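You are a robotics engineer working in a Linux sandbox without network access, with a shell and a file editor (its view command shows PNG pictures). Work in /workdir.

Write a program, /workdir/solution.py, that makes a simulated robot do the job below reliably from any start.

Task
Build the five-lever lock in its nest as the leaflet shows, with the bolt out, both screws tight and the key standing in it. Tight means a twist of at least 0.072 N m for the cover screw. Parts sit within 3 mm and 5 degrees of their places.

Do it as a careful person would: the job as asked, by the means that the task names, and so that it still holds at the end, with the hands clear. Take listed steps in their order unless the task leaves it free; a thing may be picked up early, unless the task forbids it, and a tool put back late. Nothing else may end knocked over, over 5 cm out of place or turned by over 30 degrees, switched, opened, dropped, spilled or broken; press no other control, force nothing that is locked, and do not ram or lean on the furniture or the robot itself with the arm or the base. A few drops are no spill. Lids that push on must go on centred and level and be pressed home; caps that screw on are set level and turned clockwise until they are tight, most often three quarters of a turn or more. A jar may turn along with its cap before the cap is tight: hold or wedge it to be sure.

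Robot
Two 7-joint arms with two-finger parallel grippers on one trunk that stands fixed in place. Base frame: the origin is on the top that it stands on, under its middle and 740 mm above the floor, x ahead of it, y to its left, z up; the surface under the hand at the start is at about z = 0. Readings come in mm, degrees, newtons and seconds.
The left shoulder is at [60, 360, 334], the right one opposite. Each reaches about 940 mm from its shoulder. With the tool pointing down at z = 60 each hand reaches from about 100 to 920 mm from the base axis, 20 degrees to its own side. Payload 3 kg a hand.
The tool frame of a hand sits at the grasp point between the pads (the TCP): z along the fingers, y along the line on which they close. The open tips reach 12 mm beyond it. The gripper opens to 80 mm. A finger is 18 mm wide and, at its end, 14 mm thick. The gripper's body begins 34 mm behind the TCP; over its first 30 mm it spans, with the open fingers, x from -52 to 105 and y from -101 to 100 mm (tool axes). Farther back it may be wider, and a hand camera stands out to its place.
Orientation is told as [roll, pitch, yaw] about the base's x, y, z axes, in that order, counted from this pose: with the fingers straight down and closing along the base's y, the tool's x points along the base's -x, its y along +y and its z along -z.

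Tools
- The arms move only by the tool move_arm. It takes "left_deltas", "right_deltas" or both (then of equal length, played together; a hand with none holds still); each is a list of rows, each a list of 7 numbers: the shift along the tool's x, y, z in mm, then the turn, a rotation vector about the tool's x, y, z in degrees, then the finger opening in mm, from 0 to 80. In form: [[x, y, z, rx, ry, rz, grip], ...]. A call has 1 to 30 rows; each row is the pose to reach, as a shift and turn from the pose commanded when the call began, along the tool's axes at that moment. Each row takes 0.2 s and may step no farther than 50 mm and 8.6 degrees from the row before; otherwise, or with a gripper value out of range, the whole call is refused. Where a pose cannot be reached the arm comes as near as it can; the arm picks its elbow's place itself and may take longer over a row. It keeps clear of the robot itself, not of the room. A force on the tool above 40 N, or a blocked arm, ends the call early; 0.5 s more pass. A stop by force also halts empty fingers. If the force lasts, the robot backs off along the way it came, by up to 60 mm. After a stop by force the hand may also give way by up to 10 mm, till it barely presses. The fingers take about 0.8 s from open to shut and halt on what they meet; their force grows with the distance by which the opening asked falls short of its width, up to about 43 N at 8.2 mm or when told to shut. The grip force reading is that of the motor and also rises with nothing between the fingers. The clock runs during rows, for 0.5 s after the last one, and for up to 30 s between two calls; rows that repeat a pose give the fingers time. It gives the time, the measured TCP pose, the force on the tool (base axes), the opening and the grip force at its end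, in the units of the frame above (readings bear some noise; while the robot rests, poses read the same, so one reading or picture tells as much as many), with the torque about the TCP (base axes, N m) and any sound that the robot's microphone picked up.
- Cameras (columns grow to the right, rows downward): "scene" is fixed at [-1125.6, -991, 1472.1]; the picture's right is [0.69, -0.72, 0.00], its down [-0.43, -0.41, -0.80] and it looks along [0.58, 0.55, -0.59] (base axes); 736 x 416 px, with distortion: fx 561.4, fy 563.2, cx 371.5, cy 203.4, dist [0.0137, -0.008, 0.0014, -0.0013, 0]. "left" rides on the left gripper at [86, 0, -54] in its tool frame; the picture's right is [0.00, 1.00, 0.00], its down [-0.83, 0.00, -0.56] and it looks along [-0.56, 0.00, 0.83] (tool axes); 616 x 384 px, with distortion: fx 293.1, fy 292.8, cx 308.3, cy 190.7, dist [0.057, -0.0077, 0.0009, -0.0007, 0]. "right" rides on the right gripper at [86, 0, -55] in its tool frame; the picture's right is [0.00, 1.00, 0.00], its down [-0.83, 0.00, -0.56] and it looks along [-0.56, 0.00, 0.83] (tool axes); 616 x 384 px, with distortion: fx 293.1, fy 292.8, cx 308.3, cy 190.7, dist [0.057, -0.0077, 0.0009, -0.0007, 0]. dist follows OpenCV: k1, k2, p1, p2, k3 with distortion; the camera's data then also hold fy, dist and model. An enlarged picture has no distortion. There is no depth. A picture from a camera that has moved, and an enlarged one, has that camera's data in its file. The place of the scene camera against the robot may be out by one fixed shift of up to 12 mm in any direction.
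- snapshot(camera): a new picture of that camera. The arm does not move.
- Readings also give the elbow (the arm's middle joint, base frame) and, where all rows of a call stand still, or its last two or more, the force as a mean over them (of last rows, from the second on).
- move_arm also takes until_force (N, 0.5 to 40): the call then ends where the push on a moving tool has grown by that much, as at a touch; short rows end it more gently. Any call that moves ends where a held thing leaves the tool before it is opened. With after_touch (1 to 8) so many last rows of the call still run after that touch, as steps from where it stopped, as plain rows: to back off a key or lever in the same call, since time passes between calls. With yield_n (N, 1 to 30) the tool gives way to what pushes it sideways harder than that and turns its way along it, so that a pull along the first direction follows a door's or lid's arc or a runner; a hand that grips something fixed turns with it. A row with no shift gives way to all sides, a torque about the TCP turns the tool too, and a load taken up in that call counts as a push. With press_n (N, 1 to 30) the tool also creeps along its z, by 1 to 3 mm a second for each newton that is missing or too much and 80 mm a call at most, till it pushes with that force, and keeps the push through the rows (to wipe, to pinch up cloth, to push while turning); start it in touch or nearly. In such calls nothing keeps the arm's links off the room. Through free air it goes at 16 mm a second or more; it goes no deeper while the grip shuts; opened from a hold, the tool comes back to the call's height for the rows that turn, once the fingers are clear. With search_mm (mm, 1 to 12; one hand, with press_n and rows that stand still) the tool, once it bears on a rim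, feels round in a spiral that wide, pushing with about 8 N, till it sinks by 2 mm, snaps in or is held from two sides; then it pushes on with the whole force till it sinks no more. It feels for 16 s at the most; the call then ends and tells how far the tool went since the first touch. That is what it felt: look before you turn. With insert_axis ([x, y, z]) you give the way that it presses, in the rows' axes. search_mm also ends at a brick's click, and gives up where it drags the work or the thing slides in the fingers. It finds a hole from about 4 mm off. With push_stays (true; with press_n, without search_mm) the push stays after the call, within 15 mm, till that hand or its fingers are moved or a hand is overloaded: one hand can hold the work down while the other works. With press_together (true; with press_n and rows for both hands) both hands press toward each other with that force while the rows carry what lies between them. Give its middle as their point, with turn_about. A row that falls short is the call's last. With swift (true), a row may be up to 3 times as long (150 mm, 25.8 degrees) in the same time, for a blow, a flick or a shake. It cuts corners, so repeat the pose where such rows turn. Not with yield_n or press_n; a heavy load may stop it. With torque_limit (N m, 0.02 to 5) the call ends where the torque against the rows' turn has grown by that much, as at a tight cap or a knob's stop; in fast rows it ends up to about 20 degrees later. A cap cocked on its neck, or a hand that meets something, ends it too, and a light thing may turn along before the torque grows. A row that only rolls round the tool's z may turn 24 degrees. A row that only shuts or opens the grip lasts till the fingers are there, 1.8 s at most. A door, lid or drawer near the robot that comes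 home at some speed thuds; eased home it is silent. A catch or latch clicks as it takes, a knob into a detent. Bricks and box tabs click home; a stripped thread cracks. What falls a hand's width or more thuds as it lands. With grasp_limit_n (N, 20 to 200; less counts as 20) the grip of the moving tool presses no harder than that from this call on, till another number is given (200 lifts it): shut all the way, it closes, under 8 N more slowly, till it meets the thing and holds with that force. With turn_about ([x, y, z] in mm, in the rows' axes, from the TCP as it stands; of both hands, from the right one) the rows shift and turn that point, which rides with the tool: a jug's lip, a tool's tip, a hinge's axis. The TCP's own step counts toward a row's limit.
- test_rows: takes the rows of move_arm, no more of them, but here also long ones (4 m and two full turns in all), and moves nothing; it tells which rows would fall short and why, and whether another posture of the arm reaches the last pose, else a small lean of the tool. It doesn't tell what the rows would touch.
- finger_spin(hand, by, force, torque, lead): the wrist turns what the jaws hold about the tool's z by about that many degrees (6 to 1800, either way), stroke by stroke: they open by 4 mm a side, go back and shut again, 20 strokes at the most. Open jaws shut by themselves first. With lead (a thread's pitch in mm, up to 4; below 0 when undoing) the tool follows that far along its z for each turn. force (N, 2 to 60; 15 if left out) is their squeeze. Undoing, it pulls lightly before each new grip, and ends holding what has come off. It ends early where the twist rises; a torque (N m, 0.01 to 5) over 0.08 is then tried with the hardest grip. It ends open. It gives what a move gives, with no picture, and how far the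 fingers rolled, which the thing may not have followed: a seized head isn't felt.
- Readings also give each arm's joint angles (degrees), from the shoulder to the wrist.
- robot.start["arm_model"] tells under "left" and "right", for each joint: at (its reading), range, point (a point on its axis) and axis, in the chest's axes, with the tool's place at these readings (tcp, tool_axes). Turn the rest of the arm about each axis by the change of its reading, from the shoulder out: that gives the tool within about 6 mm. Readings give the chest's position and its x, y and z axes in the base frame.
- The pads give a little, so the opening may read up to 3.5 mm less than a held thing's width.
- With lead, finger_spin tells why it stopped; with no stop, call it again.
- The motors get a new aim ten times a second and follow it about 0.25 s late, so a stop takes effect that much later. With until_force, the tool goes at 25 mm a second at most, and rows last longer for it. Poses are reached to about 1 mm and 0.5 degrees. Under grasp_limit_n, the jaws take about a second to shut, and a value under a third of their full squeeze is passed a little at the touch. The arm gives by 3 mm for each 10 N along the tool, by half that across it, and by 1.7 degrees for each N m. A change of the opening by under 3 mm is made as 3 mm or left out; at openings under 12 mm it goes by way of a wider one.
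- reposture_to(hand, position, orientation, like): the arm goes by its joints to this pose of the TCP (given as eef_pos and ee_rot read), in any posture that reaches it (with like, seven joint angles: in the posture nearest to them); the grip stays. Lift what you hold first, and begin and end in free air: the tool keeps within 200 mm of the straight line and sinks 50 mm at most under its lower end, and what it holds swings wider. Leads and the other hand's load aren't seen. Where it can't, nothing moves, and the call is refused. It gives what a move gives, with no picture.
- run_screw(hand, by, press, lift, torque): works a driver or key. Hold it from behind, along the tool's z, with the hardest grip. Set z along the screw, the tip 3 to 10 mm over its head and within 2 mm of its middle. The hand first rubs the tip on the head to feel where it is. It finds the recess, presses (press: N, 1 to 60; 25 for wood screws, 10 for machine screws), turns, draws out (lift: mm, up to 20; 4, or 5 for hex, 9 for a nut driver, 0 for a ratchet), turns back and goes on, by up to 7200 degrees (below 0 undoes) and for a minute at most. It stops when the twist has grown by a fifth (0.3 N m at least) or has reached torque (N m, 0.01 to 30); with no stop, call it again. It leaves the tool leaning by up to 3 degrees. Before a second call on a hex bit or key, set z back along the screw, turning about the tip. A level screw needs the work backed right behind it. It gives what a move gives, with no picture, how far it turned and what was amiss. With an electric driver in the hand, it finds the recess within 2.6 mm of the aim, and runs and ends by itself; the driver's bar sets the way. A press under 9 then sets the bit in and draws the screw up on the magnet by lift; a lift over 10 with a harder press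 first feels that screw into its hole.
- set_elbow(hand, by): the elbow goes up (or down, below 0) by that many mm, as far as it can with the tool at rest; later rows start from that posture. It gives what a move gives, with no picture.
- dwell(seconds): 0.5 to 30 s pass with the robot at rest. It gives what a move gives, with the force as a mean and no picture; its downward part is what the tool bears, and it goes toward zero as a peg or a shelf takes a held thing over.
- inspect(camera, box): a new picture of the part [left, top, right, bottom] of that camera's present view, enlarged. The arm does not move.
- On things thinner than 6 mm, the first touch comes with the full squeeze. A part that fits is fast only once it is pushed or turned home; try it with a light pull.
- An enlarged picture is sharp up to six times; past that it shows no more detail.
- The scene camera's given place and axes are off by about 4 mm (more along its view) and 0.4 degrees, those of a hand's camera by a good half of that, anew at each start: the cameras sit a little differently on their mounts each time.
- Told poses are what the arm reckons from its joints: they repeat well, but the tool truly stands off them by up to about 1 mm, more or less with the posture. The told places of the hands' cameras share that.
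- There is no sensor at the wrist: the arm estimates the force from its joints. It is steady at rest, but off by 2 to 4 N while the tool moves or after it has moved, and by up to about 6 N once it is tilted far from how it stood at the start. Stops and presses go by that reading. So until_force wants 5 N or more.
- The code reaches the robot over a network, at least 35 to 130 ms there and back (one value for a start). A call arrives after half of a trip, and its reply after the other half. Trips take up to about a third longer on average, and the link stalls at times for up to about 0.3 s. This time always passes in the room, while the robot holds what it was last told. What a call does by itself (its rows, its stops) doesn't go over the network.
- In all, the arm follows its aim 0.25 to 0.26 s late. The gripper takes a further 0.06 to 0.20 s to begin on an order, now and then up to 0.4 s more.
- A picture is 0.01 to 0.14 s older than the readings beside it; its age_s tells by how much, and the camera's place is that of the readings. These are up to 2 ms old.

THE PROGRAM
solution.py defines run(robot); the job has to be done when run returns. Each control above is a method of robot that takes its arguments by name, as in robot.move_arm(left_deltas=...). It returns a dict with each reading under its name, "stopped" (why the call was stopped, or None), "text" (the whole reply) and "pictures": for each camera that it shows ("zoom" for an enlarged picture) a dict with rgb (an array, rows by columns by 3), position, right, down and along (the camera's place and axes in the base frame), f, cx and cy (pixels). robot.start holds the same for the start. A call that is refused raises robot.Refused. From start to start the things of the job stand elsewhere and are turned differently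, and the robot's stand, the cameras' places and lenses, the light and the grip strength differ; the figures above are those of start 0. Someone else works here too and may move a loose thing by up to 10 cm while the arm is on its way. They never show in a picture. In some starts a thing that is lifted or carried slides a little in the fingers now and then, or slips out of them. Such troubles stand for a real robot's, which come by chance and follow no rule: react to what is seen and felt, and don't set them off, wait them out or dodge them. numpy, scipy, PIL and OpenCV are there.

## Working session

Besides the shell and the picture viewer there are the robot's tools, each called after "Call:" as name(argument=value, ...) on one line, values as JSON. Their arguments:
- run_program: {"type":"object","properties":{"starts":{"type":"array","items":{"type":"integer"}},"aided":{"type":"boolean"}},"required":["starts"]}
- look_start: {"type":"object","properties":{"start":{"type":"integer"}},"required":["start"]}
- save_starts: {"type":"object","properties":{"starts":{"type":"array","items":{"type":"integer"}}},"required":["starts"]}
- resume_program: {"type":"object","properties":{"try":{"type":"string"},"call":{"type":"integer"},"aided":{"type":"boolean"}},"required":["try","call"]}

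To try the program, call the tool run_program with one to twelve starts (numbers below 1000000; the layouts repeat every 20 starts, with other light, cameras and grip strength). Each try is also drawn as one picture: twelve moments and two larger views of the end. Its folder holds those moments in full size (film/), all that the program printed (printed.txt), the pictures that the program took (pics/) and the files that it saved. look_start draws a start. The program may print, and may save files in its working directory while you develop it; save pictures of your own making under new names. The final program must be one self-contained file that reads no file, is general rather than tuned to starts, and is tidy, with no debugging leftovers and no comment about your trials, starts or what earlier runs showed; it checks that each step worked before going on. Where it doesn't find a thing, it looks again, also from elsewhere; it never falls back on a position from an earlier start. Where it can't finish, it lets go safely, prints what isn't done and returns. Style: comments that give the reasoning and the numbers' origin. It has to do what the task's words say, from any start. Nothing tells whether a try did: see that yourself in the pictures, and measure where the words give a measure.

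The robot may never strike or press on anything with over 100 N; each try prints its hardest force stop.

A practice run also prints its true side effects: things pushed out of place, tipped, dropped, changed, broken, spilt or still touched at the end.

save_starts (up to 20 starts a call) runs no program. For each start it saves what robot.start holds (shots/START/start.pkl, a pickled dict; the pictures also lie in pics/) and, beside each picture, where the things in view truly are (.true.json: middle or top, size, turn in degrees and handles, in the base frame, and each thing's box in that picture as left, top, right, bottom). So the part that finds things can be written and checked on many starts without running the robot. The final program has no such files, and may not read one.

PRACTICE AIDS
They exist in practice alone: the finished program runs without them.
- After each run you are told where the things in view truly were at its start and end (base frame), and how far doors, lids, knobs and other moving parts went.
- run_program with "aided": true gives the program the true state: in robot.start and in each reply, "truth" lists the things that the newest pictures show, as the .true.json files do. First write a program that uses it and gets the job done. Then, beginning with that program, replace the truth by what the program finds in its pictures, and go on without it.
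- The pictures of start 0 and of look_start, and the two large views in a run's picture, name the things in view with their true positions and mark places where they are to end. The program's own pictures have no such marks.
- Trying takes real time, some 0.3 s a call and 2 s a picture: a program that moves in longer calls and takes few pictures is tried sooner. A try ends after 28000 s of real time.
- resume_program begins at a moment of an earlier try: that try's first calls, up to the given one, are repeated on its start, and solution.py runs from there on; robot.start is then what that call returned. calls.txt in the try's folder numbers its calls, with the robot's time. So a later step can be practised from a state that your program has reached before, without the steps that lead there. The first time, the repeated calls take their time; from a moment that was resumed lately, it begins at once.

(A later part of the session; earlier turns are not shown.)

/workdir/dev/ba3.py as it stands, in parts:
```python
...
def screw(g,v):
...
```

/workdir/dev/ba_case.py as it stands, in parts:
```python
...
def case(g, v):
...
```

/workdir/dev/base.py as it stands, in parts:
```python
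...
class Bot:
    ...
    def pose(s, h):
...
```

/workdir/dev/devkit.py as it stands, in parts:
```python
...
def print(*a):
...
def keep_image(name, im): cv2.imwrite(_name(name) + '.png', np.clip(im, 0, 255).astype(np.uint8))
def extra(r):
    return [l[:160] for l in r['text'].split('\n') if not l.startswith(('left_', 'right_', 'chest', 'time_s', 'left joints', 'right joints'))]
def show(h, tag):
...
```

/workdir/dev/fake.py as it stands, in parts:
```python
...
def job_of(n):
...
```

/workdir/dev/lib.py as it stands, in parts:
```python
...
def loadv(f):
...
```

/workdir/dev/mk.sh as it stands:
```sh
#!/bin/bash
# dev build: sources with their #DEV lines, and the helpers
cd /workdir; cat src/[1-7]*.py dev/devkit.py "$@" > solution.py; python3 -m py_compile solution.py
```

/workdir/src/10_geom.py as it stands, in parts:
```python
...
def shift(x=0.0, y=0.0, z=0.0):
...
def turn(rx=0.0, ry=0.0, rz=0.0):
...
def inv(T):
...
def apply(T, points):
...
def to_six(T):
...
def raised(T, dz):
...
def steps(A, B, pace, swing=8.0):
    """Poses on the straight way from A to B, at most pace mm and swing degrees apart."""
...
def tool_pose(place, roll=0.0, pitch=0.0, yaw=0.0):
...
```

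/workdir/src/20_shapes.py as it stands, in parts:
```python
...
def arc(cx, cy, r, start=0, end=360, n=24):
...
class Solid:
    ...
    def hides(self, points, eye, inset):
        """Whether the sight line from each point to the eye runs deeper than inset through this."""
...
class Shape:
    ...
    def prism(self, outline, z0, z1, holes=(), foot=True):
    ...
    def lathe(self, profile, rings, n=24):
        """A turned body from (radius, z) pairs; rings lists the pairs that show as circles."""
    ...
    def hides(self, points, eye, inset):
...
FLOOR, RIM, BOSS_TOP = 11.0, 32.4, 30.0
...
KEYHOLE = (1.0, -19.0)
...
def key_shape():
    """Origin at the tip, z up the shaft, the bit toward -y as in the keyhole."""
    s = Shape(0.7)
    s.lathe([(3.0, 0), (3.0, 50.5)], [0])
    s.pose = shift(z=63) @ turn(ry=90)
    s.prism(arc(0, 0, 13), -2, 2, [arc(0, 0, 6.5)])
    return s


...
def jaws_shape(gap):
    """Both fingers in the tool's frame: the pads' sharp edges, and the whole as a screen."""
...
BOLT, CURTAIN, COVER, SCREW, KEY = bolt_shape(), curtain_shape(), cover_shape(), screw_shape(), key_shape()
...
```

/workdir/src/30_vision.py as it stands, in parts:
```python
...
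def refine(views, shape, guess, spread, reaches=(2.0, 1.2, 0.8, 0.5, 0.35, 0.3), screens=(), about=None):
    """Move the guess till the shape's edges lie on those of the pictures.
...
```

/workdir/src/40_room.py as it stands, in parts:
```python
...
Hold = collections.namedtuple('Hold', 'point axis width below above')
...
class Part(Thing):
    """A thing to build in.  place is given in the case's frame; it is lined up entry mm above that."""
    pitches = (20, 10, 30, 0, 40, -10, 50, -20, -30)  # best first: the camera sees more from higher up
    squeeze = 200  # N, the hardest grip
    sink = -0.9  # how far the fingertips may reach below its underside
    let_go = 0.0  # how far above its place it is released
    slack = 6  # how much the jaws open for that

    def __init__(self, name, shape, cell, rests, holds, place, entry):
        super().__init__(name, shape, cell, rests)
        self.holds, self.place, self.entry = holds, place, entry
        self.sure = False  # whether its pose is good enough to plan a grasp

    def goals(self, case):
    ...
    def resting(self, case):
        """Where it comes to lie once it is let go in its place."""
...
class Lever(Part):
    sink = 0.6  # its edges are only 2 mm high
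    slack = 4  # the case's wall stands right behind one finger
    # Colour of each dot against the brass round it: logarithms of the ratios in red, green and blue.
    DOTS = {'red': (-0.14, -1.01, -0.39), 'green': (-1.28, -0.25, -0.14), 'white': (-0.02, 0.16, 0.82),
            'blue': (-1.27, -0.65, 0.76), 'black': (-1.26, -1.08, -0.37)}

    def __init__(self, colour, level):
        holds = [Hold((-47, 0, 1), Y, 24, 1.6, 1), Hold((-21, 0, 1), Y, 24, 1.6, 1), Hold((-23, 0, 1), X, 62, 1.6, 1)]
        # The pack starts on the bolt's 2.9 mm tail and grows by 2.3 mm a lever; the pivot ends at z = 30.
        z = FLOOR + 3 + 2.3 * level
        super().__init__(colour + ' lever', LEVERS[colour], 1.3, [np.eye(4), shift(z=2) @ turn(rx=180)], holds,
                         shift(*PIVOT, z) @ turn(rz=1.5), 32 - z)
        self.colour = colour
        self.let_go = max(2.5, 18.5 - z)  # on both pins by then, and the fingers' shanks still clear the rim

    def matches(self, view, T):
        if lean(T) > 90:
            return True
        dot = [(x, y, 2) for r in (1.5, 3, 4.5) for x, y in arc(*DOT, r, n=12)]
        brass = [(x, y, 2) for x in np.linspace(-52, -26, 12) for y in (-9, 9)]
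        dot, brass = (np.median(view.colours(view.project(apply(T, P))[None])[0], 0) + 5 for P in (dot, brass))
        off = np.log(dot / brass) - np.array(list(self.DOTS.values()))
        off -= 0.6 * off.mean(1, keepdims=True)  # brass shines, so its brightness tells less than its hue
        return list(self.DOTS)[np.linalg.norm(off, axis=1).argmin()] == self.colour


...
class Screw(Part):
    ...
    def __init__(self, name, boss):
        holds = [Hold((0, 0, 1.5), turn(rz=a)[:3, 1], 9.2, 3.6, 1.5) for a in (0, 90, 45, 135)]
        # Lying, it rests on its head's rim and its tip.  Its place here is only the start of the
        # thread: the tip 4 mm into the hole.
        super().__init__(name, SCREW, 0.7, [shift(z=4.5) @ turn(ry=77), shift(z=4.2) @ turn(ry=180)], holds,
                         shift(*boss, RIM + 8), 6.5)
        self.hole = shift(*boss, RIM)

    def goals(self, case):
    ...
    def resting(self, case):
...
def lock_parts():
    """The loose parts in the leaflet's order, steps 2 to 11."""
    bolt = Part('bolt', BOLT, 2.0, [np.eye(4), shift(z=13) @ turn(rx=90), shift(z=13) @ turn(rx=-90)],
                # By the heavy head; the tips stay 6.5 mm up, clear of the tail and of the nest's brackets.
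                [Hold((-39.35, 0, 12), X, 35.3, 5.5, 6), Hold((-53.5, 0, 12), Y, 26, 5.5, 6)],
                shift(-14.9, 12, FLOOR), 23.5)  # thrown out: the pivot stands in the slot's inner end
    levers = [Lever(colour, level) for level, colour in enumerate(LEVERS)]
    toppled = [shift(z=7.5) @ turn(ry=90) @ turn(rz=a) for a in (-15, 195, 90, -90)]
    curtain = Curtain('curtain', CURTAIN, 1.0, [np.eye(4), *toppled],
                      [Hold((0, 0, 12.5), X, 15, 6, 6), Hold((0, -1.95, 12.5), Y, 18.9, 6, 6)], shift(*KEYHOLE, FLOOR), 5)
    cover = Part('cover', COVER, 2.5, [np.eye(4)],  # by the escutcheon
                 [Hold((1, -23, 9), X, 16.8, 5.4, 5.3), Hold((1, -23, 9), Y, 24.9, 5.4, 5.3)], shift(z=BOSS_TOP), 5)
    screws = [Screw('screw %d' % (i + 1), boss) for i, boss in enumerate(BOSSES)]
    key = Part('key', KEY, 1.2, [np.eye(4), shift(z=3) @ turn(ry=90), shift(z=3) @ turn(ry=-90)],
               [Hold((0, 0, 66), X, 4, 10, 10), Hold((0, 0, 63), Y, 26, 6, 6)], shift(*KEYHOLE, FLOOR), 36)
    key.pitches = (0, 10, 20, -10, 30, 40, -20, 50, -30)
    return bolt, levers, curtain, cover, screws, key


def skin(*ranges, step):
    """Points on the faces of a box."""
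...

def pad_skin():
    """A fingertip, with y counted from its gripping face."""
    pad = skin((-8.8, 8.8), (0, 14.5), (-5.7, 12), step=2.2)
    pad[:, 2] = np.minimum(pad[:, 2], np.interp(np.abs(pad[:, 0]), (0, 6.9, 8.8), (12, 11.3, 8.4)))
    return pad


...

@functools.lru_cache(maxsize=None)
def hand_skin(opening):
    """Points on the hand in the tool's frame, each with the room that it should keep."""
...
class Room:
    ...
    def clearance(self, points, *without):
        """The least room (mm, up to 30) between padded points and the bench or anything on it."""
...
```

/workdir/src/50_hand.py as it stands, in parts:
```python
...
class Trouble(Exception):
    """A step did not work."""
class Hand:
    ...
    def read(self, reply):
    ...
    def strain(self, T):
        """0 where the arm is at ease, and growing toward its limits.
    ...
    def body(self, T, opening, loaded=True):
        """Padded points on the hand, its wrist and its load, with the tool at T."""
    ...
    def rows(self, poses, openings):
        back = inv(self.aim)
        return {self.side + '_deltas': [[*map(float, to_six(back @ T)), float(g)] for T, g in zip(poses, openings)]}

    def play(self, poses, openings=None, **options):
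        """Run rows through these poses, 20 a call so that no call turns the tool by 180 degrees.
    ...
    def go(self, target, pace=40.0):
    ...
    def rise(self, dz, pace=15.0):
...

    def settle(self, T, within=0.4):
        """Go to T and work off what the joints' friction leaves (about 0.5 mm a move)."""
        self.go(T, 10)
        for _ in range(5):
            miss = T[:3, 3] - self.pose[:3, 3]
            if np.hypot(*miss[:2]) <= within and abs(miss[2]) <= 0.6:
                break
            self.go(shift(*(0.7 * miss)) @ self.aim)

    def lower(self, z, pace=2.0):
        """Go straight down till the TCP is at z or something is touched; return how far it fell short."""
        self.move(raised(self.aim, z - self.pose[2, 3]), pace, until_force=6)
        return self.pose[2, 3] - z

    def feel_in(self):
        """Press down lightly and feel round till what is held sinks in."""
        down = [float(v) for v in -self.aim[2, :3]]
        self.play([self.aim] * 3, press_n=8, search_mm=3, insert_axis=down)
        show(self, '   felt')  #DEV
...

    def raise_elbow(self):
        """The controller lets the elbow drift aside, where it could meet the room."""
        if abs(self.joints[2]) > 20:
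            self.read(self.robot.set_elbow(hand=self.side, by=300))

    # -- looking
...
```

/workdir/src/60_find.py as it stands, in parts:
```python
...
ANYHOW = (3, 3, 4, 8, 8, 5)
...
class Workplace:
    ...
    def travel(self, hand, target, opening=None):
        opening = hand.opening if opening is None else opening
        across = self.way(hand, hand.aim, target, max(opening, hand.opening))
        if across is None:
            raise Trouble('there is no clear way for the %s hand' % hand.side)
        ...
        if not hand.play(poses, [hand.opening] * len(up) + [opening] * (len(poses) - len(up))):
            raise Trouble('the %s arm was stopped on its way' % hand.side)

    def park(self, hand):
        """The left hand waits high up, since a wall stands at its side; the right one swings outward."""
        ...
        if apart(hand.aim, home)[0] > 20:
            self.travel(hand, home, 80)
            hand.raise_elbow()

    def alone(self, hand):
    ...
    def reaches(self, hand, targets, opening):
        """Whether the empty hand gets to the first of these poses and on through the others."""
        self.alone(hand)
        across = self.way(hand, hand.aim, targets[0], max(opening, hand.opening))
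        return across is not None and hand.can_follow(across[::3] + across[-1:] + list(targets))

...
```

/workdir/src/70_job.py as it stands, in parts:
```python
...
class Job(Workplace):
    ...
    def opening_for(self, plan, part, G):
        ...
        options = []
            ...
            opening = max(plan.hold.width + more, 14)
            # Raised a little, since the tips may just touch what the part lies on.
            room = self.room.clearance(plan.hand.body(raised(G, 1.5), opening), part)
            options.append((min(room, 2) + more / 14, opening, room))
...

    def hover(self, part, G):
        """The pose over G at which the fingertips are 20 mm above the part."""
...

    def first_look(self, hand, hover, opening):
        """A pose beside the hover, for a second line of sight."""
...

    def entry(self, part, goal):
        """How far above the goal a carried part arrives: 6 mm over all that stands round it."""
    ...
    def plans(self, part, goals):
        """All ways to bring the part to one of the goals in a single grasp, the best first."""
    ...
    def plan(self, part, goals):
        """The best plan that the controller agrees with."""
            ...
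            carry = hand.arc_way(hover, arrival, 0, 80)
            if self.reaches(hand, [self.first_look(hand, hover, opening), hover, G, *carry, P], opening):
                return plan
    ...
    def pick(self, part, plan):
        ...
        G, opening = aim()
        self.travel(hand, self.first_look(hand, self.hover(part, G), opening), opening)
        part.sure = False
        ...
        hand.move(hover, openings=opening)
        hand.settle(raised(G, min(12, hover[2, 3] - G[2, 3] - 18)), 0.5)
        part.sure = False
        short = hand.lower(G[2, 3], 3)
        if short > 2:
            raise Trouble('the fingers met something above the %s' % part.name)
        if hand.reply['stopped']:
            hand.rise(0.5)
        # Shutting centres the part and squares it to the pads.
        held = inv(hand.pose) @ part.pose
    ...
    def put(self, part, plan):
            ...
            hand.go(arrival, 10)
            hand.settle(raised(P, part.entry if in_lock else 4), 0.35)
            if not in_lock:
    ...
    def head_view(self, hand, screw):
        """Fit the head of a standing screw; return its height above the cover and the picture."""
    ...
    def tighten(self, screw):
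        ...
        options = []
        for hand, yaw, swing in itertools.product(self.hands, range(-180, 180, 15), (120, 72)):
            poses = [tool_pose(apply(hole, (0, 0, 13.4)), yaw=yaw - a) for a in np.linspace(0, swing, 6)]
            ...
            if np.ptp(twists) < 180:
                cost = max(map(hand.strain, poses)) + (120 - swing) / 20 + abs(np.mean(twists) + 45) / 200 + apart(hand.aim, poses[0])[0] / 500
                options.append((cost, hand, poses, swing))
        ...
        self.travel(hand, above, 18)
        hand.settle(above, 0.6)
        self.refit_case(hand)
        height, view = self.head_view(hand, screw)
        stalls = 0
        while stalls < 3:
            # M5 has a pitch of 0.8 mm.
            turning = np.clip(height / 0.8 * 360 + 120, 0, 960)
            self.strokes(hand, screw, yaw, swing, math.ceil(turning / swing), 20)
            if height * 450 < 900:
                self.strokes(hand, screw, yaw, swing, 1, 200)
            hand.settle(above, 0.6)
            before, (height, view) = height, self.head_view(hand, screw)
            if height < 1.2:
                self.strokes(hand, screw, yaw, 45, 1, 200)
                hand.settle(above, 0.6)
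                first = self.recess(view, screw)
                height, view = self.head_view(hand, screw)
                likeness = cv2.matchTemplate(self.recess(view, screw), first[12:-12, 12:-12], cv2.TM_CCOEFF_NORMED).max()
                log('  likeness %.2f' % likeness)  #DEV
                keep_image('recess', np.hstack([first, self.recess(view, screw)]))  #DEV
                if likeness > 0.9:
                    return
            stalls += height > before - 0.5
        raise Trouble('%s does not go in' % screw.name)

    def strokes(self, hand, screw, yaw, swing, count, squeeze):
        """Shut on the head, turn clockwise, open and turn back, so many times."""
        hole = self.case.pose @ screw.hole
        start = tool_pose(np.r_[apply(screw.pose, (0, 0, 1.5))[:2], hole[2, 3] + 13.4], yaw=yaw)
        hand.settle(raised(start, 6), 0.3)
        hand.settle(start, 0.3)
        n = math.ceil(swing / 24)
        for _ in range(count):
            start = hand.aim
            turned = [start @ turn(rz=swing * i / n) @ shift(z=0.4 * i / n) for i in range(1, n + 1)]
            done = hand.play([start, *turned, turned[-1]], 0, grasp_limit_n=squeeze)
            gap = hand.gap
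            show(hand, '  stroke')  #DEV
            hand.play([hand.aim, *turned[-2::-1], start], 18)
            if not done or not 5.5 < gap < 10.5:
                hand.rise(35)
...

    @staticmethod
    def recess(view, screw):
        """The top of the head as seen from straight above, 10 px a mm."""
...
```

View /tmp/m.png

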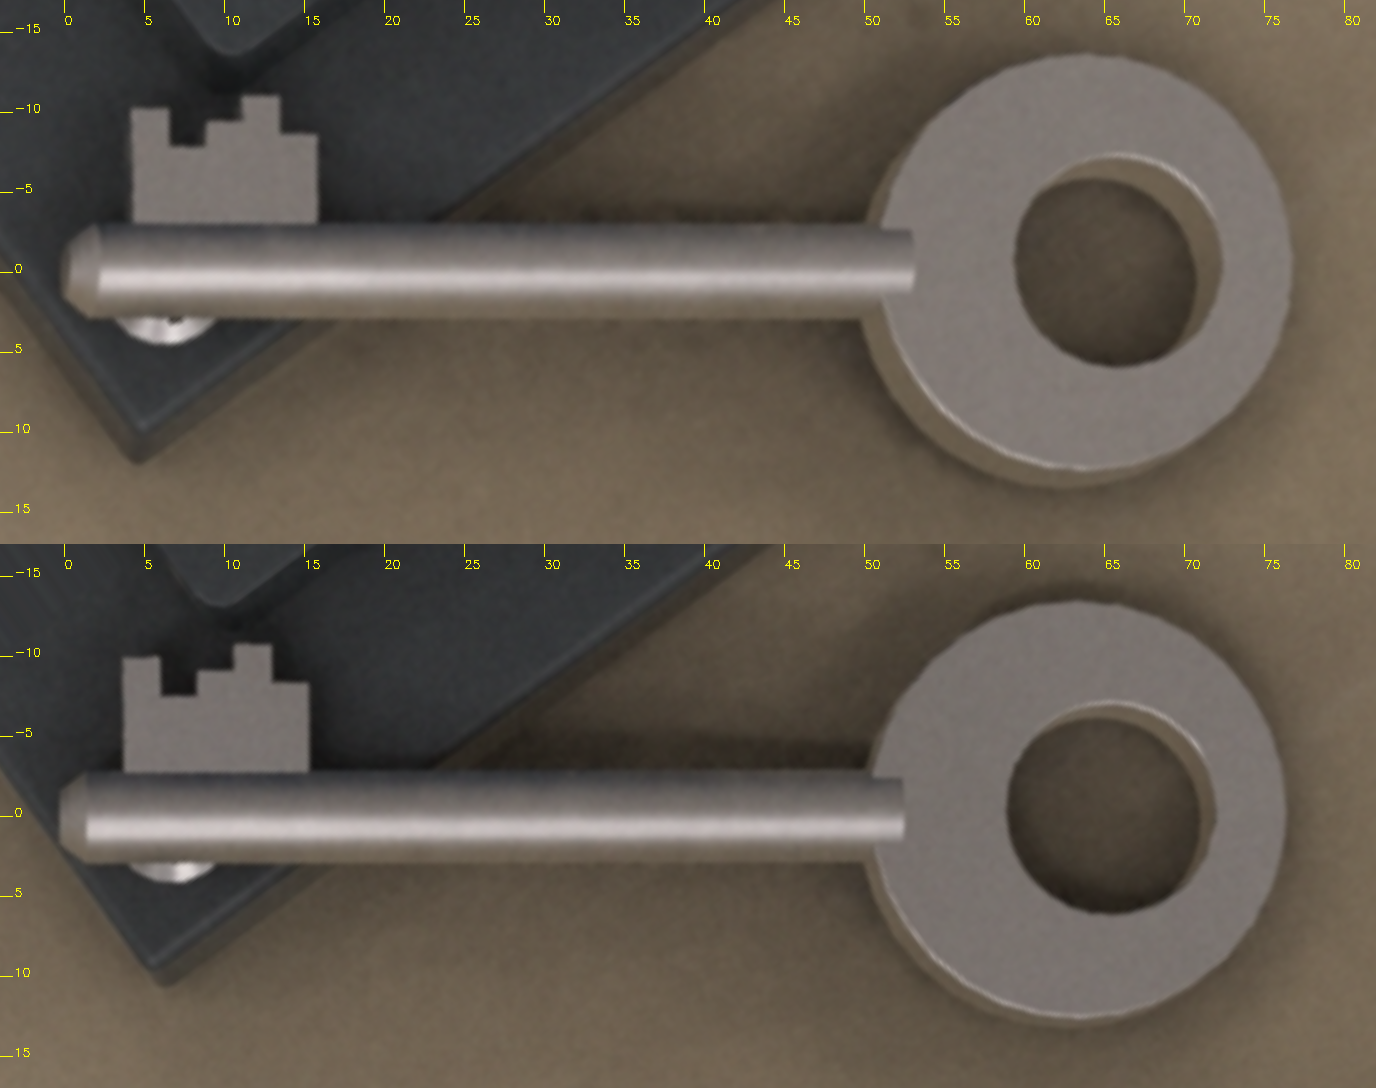

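```bash
cd /workdir && python3 - <<'E'
def edit(p,*pairs):
    s=open(p).read()
    for a,b in pairs:
        assert s.count(a)==1,(p,a,s.count(a))
        s=s.replace(a,b)
    open(p,'w').write(s)
open('dev/ed.py','w').write('''def edit(p,*pairs):
    s=open('/workdir/src/'+p).read()
    for a,b in pairs:
        assert s.count(a)==1,(p,a,s.count(a))
        s=s.replace(a,b)
    open('/workdir/src/'+p,'w').write(s)
def cut(p,a,b,new):
    """replace from a up to (not including) b"""
    s=open('/workdir/src/'+p).read()
    assert s.count(a)==1,(p,a,s.count(a))
    i=s.index(a); j=s.index(b,i+1) if b else len(s)
    open('/workdir/src/'+p,'w').write(s[:i]+new+s[j:])
''')
exec(open('dev/ed.py').read())
edit('20_shapes.py',("""    s.lathe([(3.0, 0), (3.0, 50.5)], [0])
    s.pose = shift(z=63) @ turn(ry=90)
    s.prism(arc(0, 0, 13), -2, 2, [arc(0, 0, 6.5)])
""","""    s.lathe([(1.9, 0), (2.9, 1.5), (2.9, 52.3)], [0, 1])
    s.pose = turn(ry=-90)  # from here on, x runs up the shaft
    cuts = [(3.9 + 2.32 * (i + end), -depth) for i, depth in enumerate((9.7, 7.3, 8.9, 10.5, 8.1)) for end in (0, 1)]
    s.prism([(3.9, -2), *cuts, (15.5, -2)], -1.3, 1.3)
    s.prism(arc(63.1, 0, 13), -2, 2, [arc(65.1, 0, 6.5)])
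"""))
cut('40_room.py',"def pad_skin():","@functools.lru_cache(maxsize=None)\ndef hand_skin","""PAD = skin((-9, 9), (0, 14.5), (-5.7, 12), step=2.3)  # a fingertip, with y counted from its gripping face


""")
edit('40_room.py',
("    sink = 0.6  # its edges are only 2 mm high\n","    sink = 1.8  # its edges are only 2 mm high\n"),
("holds = [Hold((-47, 0, 1), Y, 24, 1.6, 1), Hold((-21, 0, 1), Y, 24, 1.6, 1), Hold((-23, 0, 1), X, 62, 1.6, 1)]",
 "holds = [Hold((-47, 0, 1), Y, 24, 2.8, 1), Hold((-23, 0, 1), X, 62, 2.8, 1)]"),
("    sink = -0.9  #","    sink = -0.6  #"),
("""               [Hold((0, 0, 66), X, 4, 10, 10), Hold((0, 0, 63), Y, 26, 6, 6)], shift(*KEYHOLE, FLOOR), 36)""",
"""               # By the bow's rim, so that the camera sees the key's face and not just its edge.
               [Hold((0, 0, 63.1), turn(rx=a)[:3, 1], 26, 6, 6) for a in (0, 28, -28)], shift(*KEYHOLE, FLOOR), 36)"""),
("holds = [Hold((0, 0, 1.5), turn(rz=a)[:3, 1], 9.2, 3.6, 1.5)","holds = [Hold((0, 0, 1.5), turn(rz=a)[:3, 1], 9.2, 4, 1.5)"),
)
edit('50_hand.py',("""        back = inv(self.aim)
        return {self.side + '_deltas': [[*map(float, to_six(back @ T)), float(g)] for T, g in zip(poses, openings)]}
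""","""        rows, spin = [], np.zeros(3)
        for T, opening in zip(poses, openings):
            v = to_six(inv(self.aim) @ T)
            long_way = v[3:] * (1 - 360 / max(np.linalg.norm(v[3:]), 1))  # a turn may go on past 180 degrees
            spin = min(v[3:], long_way, key=lambda r: np.linalg.norm(r - spin))
            rows.append([float(a) for a in (*v[:3], *spin, opening)])
        return {self.side + '_deltas': rows}
"""),
("""    def settle(self, T, within=0.4):
        \"\"\"Go to T and work off what the joints' friction leaves (about 0.5 mm a move).\"\"\"
        self.go(T, 10)
        for _ in range(5):
            miss = T[:3, 3] - self.pose[:3, 3]
            if np.hypot(*miss[:2]) <= within and abs(miss[2]) <= 0.6:
                break
""","""    def settle(self, T, within):
        \"\"\"Go to T and work off what the joints' friction leaves sideways (about 0.5 mm a move).\"\"\"
        self.go(T, 10)
        for _ in range(4):
            miss = T[:3, 3] - self.pose[:3, 3]
            if np.hypot(*miss[:2]) <= within:
                break
            log('      settle', miss)  #DEV
"""),
("""        if abs(self.joints[2]) > 20:
            self.read(self.robot.set_elbow(hand=self.side, by=300))
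""","""        if abs(self.joints[2]) > 15:
            log('   elbow', self.side, np.round(self.joints), self.reply[self.side + '_elbow'])  #DEV
            self.read(self.robot.set_elbow(hand=self.side, by=200))
            show(self, '   ->')  #DEV
"""))
edit('60_find.py',("""        opening = hand.opening if opening is None else opening
        across""","""        opening = hand.opening if opening is None else opening
        hand.raise_elbow()
        across"""),
("""            raise Trouble('the %s arm was stopped on its way' % hand.side)
""","""            raise Trouble('the %s arm was stopped on its way' % hand.side)
        hand.raise_elbow()
"""),
("""            self.travel(hand, home, 80)
            hand.raise_elbow()
""","""            self.travel(hand, home, 80)
"""),
("""        self.alone(hand)
        across""","""        self.alone(hand)
        hand.raise_elbow()
        across"""))
cut('70_job.py',"    def first_look(","    def entry(",'''    def first_look(self, hand, part, hover, opening):
        """A pose beside the hover, for a second line of sight that the fingers don't block."""
        ahead, aside = np.cross(hover[:3, 1], Z), hover[:3, 1]
        points = apply(part.pose, part.shape.points[::7])

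        def cost(T):
            hidden = jaws_shape(round(opening)).hides(apply(inv(T), points), hand.mount[:3, 3], -0.9).mean()
            return hand.strain(T) + 10 * hidden + max(0, 12 - self.room.clearance(hand.body(T, opening)))

        steps_aside = (45 * ahead, 40 * aside, -40 * aside, -35 * ahead, 20 * ahead + 30 * aside, 20 * ahead - 30 * aside, 30 * Z)
        return min((shift(*(step + (0, 0, 15))) @ hover for step in steps_aside), key=cost)

''')
edit('70_job.py',("self.first_look(hand, hover, opening), hover","self.first_look(hand, part, hover, opening), hover"),
("self.first_look(hand, self.hover(part, G), opening)","self.first_look(hand, part, self.hover(part, G), opening)"),
("""            # Raised a little, since the tips may just touch what the part lies on.
            room = self.room.clearance(plan.hand.body(raised(G, 1.5), opening), part)""","""            # Raised a little, since the tips may stop on what the part lies on.
            room = self.room.clearance(plan.hand.body(raised(G, part.sink + 1.8), opening), part)"""),
("hover[2, 3] - G[2, 3] - 18)), 0.5)","hover[2, 3] - G[2, 3] - 18)), 0.9)"),
("        if short > 2:\n","        if short > part.sink + 2:\n"),
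("            hand.rise(0.5)\n","            hand.rise(0.3)\n"),
("part.entry if in_lock else 4), 0.35)","part.entry if in_lock else 4), 0.45)"),
)
cut('70_job.py',"        stalls = 0\n","    @staticmethod",'''        stalls = 0
        while stalls < 4:
            # M5 has a pitch of 0.8 mm.  Once the screw is tight, the pads just slip on its head.
            self.strokes(hand, screw, yaw, swing, math.ceil(np.clip(height / 0.8 * 360 + 150, 1, 1400) / swing), 3.5)
            hand.settle(above, 1)
            before, (height, view) = height, self.head_view(hand, screw)
            if height < 1.2:
                self.strokes(hand, screw, yaw, 45, 1, 0)
                hand.settle(above, 1)
                first = self.recess(view, screw)
                height, view = self.head_view(hand, screw)
                likeness = cv2.matchTemplate(self.recess(view, screw), first[12:-12, 12:-12], cv2.TM_CCOEFF_NORMED).max()
                log('  likeness %.2f' % likeness)  #DEV
                keep_image('recess', np.hstack([first, self.recess(view, screw)]))  #DEV
                if likeness > 0.9:
                    return
            stalls += height > before - 0.5
        raise Trouble('%s does not go in' % screw.name)

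    def strokes(self, hand, screw, yaw, swing, count, grip):
        """Shut on the head, turn clockwise, open and turn back, so many times."""
        hole = self.case.pose @ screw.hole
        start = tool_pose(np.r_[apply(screw.pose, (0, 0, 1.5))[:2], hole[2, 3] + 13.6], yaw=yaw)
        hand.settle(raised(start, 8), 1)
        hand.settle(start, 0.5)
        start, n = hand.aim, math.ceil(swing / 23.9)
        turned = [start @ turn(rz=swing * i / n) @ shift(z=0.4 * i / n) for i in range(n + 1)]
        back, limit = [], 200 if grip else 28
        for _ in range(count):
            done = hand.play([*back, start, *turned[1:]], [16] * len(back) + [grip] * len(turned), grasp_limit_n=limit)
            show(hand, '  stroke')  #DEV
            if not done or not 5.5 < hand.gap < 10.5:
                raise Trouble('the fingers lost the head of %s' % screw.name)
            back = [*turned[::-1], start]
        hand.play(back, 16)

''')
edit('70_job.py',("range(-180, 180, 15), (120, 72))","range(-180, 180, 15), (167, 119, 71))"),("(120 - swing) / 20","(167 - swing) / 40"),
("hand.settle(above, 0.6)\n        self.refit_case","hand.settle(above, 1)\n        self.refit_case"))
E
grep -n "hardest press" dev/devkit.py; sed -i "s/'left joints', 'right joints'))/'left joints', 'right joints', 'hardest press', 'stops so far'))/" dev/devkit.py
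cat > /tmp/t.py <<'E'
exec(open('/workdir/dev/fake.py').read())
L=[]
def log(*a): L.append(' '.join(map(str,a)))
for n in range(20):
    job=job_of(n); out=[]
    if job.case.pose is None: continue
    for part in job.parts:
        if part.pose is None: continue
        r=next(job.plans(part,part.goals(job.case.pose)),None)
        if r is None: out.append('NO PLAN '+part.name)
        else:
            w=L[-1].split(); c=float(w[w.index('cost')+1])
            if c>(6 if 'lever' in part.name else 3.2) or 'key' in part.name or 'screw' in part.name: out.append(L[-1][7:])
        part.pose=part.resting(job.case.pose)
    print('== layout %d'%n,*out,sep='\n     ')
vs=[loadv(f'runs/039_start4/{f}.pkl') for f in ('134_key','135_key_stereo')]
f=refine(vs,KEY,vs[1].poses[0][1],ANYHOW); print(f.quality,to_six(f.pose))
E
OPENBLAS_NUM_THREADS=1 python3 /tmp/t.py 2>&1 | cut -c1-400 | head -120
```

```text
== layout 0
     green lever left hold (-47, 0, 1) pitch 20 yaw -3 -> -88 cost 6.4 room 3.1 1.0
== layout 1
     key left hold (0, 0, 63.1) pitch 0 yaw -90 -> -90 cost 0.8 room 30.0 25.3
== layout 2
     bolt right hold (-39.35, 0, 12) pitch 0 yaw 55 -> 0 cost 4.1 room 6.7 8.0
     NO PLAN curtain
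     screw 1 right hold (0, 0, 1.5) pitch 50 yaw -95 -> 90 cost 2.8 room 2.0 2.3
     screw 2 right hold (0, 0, 1.5) pitch 50 yaw -98 -> 0 cost 4.0 room 2.0 2.3
     key left hold (0, 0, 63.1) pitch 0 yaw -90 -> -90 cost 0.7 room 28.0 25.3
== layout 3
     NO PLAN screw 1
     screw 2 right hold (0, 0, 1.5) pitch 50 yaw -18 -> 0 cost 2.1 room 2.0 2.3
     key left hold (0, 0, 63.1) pitch 0 yaw -90 -> -90 cost 0.8 room 30.0 25.3
== layout 4
     key left hold (0, 0, 63.1) pitch 0 yaw -90 -> -90 cost 0.8 room 28.3 25.3
== layout 5
     NO PLAN screw 1
     screw 2 right hold (0, 0, 1.5) pitch 50 yaw 52 -> 0 cost 2.5 room 2.0 2.3
     key left hold (0, 0, 63.1) pitch -10 yaw -90 -> -90 cost 1.6 room 28.1 25.4
== layout 6
     key left hold (0, 0, 63.1) pitch 0 yaw -90 -> -90 cost 0.9 room 28.0 25.3
== layout 7
     screw 1 right hold (0, 0, 1.5) pitch 40 yaw 122 -> 120 cost 4.0 room 2.0 1.0
     screw 2 right hold (0, 0, 1.5) pitch 50 yaw -35 -> 0 cost 2.1 room 2.0 2.3
     key left hold (0, 0, 63.1) pitch 20 yaw -90 -> -90 cost 1.4 room 30.0 25.3
== layout 8
     key left hold (0, 0, 63.1) pitch 0 yaw -90 -> -90 cost 0.9 room 30.0 25.3
== layout 9
     key left hold (0, 0, 63.1) pitch 20 yaw -90 -> -90 cost 1.4 room 30.0 25.3
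== layout 10
     bolt right hold (-39.35, 0, 12) pitch 50 yaw 17 -> -180 cost 6.0 room 7.7 1.7
     key left hold (0, 0, 63.1) pitch -10 yaw -90 -> -90 cost 1.8 room 28.1 25.4
== layout 11
     key left hold (0, 0, 63.1) pitch 0 yaw -90 -> -90 cost 0.7 room 28.1 25.3
== layout 12
     key left hold (0, 0, 63.1) pitch 0 yaw -90 -> -90 cost 0.8 room 30.0 25.3
== layout 13
     key left hold (0, 0, 63.1) pitch 0 yaw -90 -> -90 cost 0.9 room 30.0 25.3
== layout 14
     screw 1 right hold (0, 0, 1.5) pitch 40 yaw 18 -> 120 cost 4.4 room 2.0 1.0
     screw 2 right hold (0, 0, 1.5) pitch 50 yaw -34 -> 0 cost 2.2 room 2.0 2.3
     key left hold (0, 0, 63.1) pitch 0 yaw -90 -> -90 cost 0.7 room 28.1 25.3
== layout 16
     key left hold (0, 0, 63.1) pitch 0 yaw -90 -> -90 cost 0.7 room 28.0 25.3
== layout 18
     screw 1 right hold (0, 0, 1.5) pitch 50 yaw -125 -> 180 cost 2.4 room 2.0 2.3
     key left hold (0, 0, 63.1) pitch 0 yaw -90 -> -90 cost 0.8 room 28.0 25.3
== layout 19
     key left hold (0, 0, 63.1) pitch 0 yaw -90 -> -90 cost 0.8 room 28.1 25.3
0.8916775 [ 250.41  -30.41   12.85 -102.57   50.65   86.98]
```

```bash
cd /workdir && python3 - <<'E'
exec(open('dev/ed.py').read())
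cut('50_hand.py',"    def lower(","    def feel_in",'''    def lower(self, z, pace=2.0):
        """Go straight down till the TCP is at z or something is touched; return how far it fell short."""
        end = raised(self.aim, z - self.pose[2, 3])
        near = raised(end, np.clip(self.pose[2, 3] - z, 0, 3))  # a fingertip meets the bench hard unless it creeps
        self.play(steps(self.aim, near, pace) + steps(near, end, 1), until_force=6)
        return self.pose[2, 3] - z

''')
E
dev/mk.sh
```

```text
(no output)
```

Call:
run_program(starts=[0,1,2,5])

```text
start 0: the program ran to its end; ended at 194 s after 115 calls; force stops 0; side effects: none; picture: runs/040_start0/film.png
truly, at the start (base frame, mm): deadbolt middle [79.0, -112.0, 9.0], turned 110.0 degrees; green-dot lever middle [260.0, 468.0, 13.0], turned -3.0 degrees; white-dot lever middle [260.0, 241.0, 13.0], turned 1.0 degrees; blue-dot lever middle [260.0, 413.0, 13.0], turned -1.0 degrees; black-dot lever middle [260.0, 354.0, 13.0], turned 3.0 degrees; keyhole curtain middle [261.0, -14.0, 9.0], turned -76.0 degrees; lock cover middle [215.0, -94.0, 7.0], turned -11.0 degrees; leaflet middle [475.0, 389.0, 133.0], turned -94.0 degrees; yellow screwdriver middle [362.0, -107.0, 15.0], turned -83.0 degrees; stock carton middle [600.0, -340.0, 45.0], turned -95.0 degrees; lock case middle [253.0, 98.0, 20.0], turned -90.0 degrees
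truly, at the end (base frame, mm): deadbolt middle [265.0, 113.0, 20.0], turned -90.0 degrees; red-dot lever middle [271.0, 87.0, 15.0], turned -87.0 degrees; green-dot lever middle [260.0, 468.0, 13.0], turned -3.0 degrees; white-dot lever middle [260.0, 241.0, 13.0], turned 1.0 degrees; blue-dot lever middle [260.0, 413.0, 13.0], turned -1.0 degrees; black-dot lever middle [260.0, 354.0, 13.0], turned 3.0 degrees; keyhole curtain middle [261.0, -14.0, 9.0], turned -76.0 degrees; lock cover middle [215.0, -94.0, 7.0], turned -11.0 degrees; leaflet middle [475.0, 389.0, 133.0], turned -94.0 degrees; brass padlock middle [253.0, -618.0, 9.0], turned -82.0 degrees; key packet middle [363.0, -625.0, 9.0], turned -96.0 degrees; white box inner wall middle [303.0, -766.0, 2.0], turned to -0.0 degrees (shut 90.0, open 0.0); white box wall top middle [303.0, -795.0, 2.0], turned to -0.0 degrees (shut 90.0, open 0.0)
truly, parts that move: white box inner wall turns from 90 (shut) to 0 (open) degrees: -0 at the start, -0 to -0 on the way, -0 at the end; white box wall top turns from 90 (shut) to 0 (open) degrees: -0 at the start, -0 to -0 on the way, -0 at the end
the bolt needs another grasp
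the red lever does not look seated
no hand can grasp the red lever
no hand can grasp the red lever
no hand can grasp the red lever
no hand can grasp the red lever
no hand can grasp the red lever
no hand can grasp the red lever
no hand can grasp the red lever
the red lever could not be put in
not done: red lever, green lever, white lever, blue lever, black lever, curtain, cover, screw 1, screw 2, key

start 1: the program ran to its end; ended at 168 s after 95 calls; force stops 0; side effects: none; picture: runs/040_start1/film.png
truly, at the start (base frame, mm): deadbolt middle [372.0, -292.0, 9.0], turned -58.0 degrees; red-dot lever middle [310.0, 298.0, 13.0], turned 2.0 degrees; green-dot lever middle [310.0, 467.0, 13.0], turned -3.0 degrees; white-dot lever middle [310.0, 241.0, 13.0], turned 1.0 degrees; blue-dot lever middle [310.0, 413.0, 13.0], turned -1.0 degrees; black-dot lever middle [310.0, 354.0, 13.0], turned 3.0 degrees; keyhole curtain middle [164.0, 197.0, 9.0], turned 74.0 degrees; lock cover middle [57.0, -175.0, 7.0], turned 55.0 degrees; lever key middle [266.0, -273.0, 41.0], turned -90.0 degrees; leaflet middle [552.0, 240.0, 133.0], turned -91.0 degrees; yellow screwdriver middle [446.0, -92.0, 15.0], turned -91.0 degrees; stock carton middle [650.0, -340.0, 45.0], turned -95.0 degrees; lock case middle [303.0, 98.0, 20.0], turned -90.0 degrees
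truly, at the end (base frame, mm): deadbolt middle [315.0, 113.0, 20.0], turned -90.0 degrees; red-dot lever middle [321.0, 87.0, 15.0], turned -88.0 degrees; green-dot lever middle [310.0, 467.0, 13.0], turned -3.0 degrees; white-dot lever middle [310.0, 241.0, 13.0], turned 1.0 degrees; blue-dot lever middle [310.0, 413.0, 13.0], turned -1.0 degrees; black-dot lever middle [310.0, 354.0, 13.0], turned 3.0 degrees; keyhole curtain middle [164.0, 197.0, 9.0], turned 74.0 degrees; lock cover middle [57.0, -175.0, 7.0], turned 55.0 degrees; lever key middle [266.0, -273.0, 41.0], turned -90.0 degrees; brass padlock middle [303.0, -618.0, 9.0], turned -82.0 degrees; key packet middle [413.0, -625.0, 9.0], turned -96.0 degrees; white box inner wall middle [353.0, -766.0, 2.0], turned to -0.0 degrees (shut 90.0, open 0.0); white box wall top middle [353.0, -795.0, 2.0], turned to -0.0 degrees (shut 90.0, open 0.0)
truly, parts that move: white box inner wall turns from 90 (shut) to 0 (open) degrees: -0 at the start, -0 to -0 on the way, -0 at the end; white box wall top turns from 90 (shut) to 0 (open) degrees: -0 at the start, -0 to -0 on the way, -0 at the end
the red lever does not look seated
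no hand can grasp the red lever
no hand can grasp the red lever
no hand can grasp the red lever
no hand can grasp the red lever
no hand can grasp the red lever
no hand can grasp the red lever
no hand can grasp the red lever
the red lever could not be put in
not done: red lever, green lever, white lever, blue lever, black lever, curtain, cover, screw 1, screw 2, key

start 2: the program ran to its end; ended at 691 s after 481 calls; force stops 0; side effects: none; picture: runs/040_start2/film.png
truly, at the start (base frame, mm): deadbolt middle [373.0, -437.0, 9.0], turned -35.0 degrees; red-dot lever middle [310.0, 248.0, 13.0], turned 2.0 degrees; green-dot lever middle [310.0, 418.0, 13.0], turned -3.0 degrees; white-dot lever middle [310.0, 191.0, 13.0], turned 1.0 degrees; blue-dot lever middle [310.0, 363.0, 13.0], turned -1.0 degrees; black-dot lever middle [310.0, 304.0, 13.0], turned 3.0 degrees; keyhole curtain middle [220.0, 99.0, 9.0], turned 173.0 degrees; lock cover middle [297.0, -149.0, 7.0], turned -41.0 degrees; lever key middle [266.0, -323.0, 41.0], turned -90.0 degrees; cover screw middle [274.0, -400.0, 4.0], turned 85.0 degrees; cover screw middle [379.0, -331.0, 4.0], turned 82.0 degrees; leaflet middle [581.0, 299.0, 133.0], turned -98.0 degrees; yellow screwdriver middle [483.0, -166.0, 15.0], turned -53.0 degrees; stock carton middle [650.0, -390.0, 45.0], turned -95.0 degrees; lock case middle [303.0, 48.0, 20.0], turned -90.0 degrees
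truly, at the end (base frame, mm): deadbolt middle [315.0, 63.0, 20.0], turned -90.0 degrees; lock cover middle [303.0, 48.0, 37.0], turned -90.0 degrees; lever key middle [266.0, -323.0, 41.0], turned -90.0 degrees; cover screw middle [331.0, -3.0, 35.0], turned -101.0 degrees; cover screw middle [379.0, -331.0, 4.0], turned 82.0 degrees; brass padlock middle [303.0, -668.0, 9.0], turned -82.0 degrees; key packet middle [413.0, -675.0, 9.0], turned -96.0 degrees
the green lever slipped out of the fingers
the curtain needs another grasp
the screw 1 slipped out of the fingers
the screw 1 does not look seated
the screw 1 was not found
the screw 1 could not be put in
not done: screw 1, screw 2, key

start 5: the program ran to its end; ended at 155 s after 96 calls; force stops 0; side effects: none; picture: runs/040_start5/film.png
truly, at the start (base frame, mm): deadbolt middle [126.0, -65.0, 9.0], turned -125.0 degrees; red-dot lever middle [310.0, 198.0, 13.0], turned 2.0 degrees; green-dot lever middle [310.0, 367.0, 13.0], turned -3.0 degrees; white-dot lever middle [310.0, 141.0, 13.0], turned 1.0 degrees; blue-dot lever middle [310.0, 313.0, 13.0], turned -1.0 degrees; black-dot lever middle [310.0, 254.0, 13.0], turned 3.0 degrees; keyhole curtain middle [167.0, 40.0, 9.0], turned -86.0 degrees; lock cover middle [157.0, -224.0, 7.0], turned 116.0 degrees; lever key middle [266.0, -373.0, 41.0], turned -90.0 degrees; cover screw middle [410.0, -23.0, 4.0], turned -56.0 degrees; cover screw middle [407.0, -221.0, 4.0], turned -128.0 degrees; leaflet middle [594.0, 219.0, 133.0], turned -87.0 degrees; yellow screwdriver middle [558.0, -124.0, 15.0], turned -103.0 degrees; stock carton middle [650.0, -440.0, 45.0], turned -95.0 degrees; lock case middle [303.0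, -2.0, 20.0], turned -90.0 degrees
truly, at the end (base frame, mm): deadbolt middle [316.0, 13.0, 20.0], turned -90.0 degrees; red-dot lever middle [323.0, -13.0, 15.0], turned -94.0 degrees; green-dot lever middle [310.0, 367.0, 13.0], turned -3.0 degrees; white-dot lever middle [310.0, 141.0, 13.0], turned 1.0 degrees; blue-dot lever middle [310.0, 313.0, 13.0], turned -1.0 degrees; black-dot lever middle [310.0, 254.0, 13.0], turned 3.0 degrees; keyhole curtain middle [167.0, 40.0, 9.0], turned -86.0 degrees; lock cover middle [157.0, -224.0, 7.0], turned 116.0 degrees; lever key middle [266.0, -373.0, 41.0], turned -90.0 degrees; cover screw middle [410.0, -23.0, 4.0], turned -56.0 degrees; cover screw middle [407.0, -221.0, 4.0], turned -128.0 degrees; brass padlock middle [303.0, -718.0, 9.0], turned -82.0 degrees; key packet middle [413.0, -725.0, 9.0], turned -96.0 degrees
the bolt is not where it was
the red lever does not look seated
no hand can grasp the red lever
no hand can grasp the red lever
no hand can grasp the red lever
no hand can grasp the red lever
no hand can grasp the red lever
no hand can grasp the red lever
no hand can grasp the red lever
the red lever could not be put in
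not done: red lever, green lever, white lever, blue lever, black lever, curtain, cover, screw 1, screw 2, key
```

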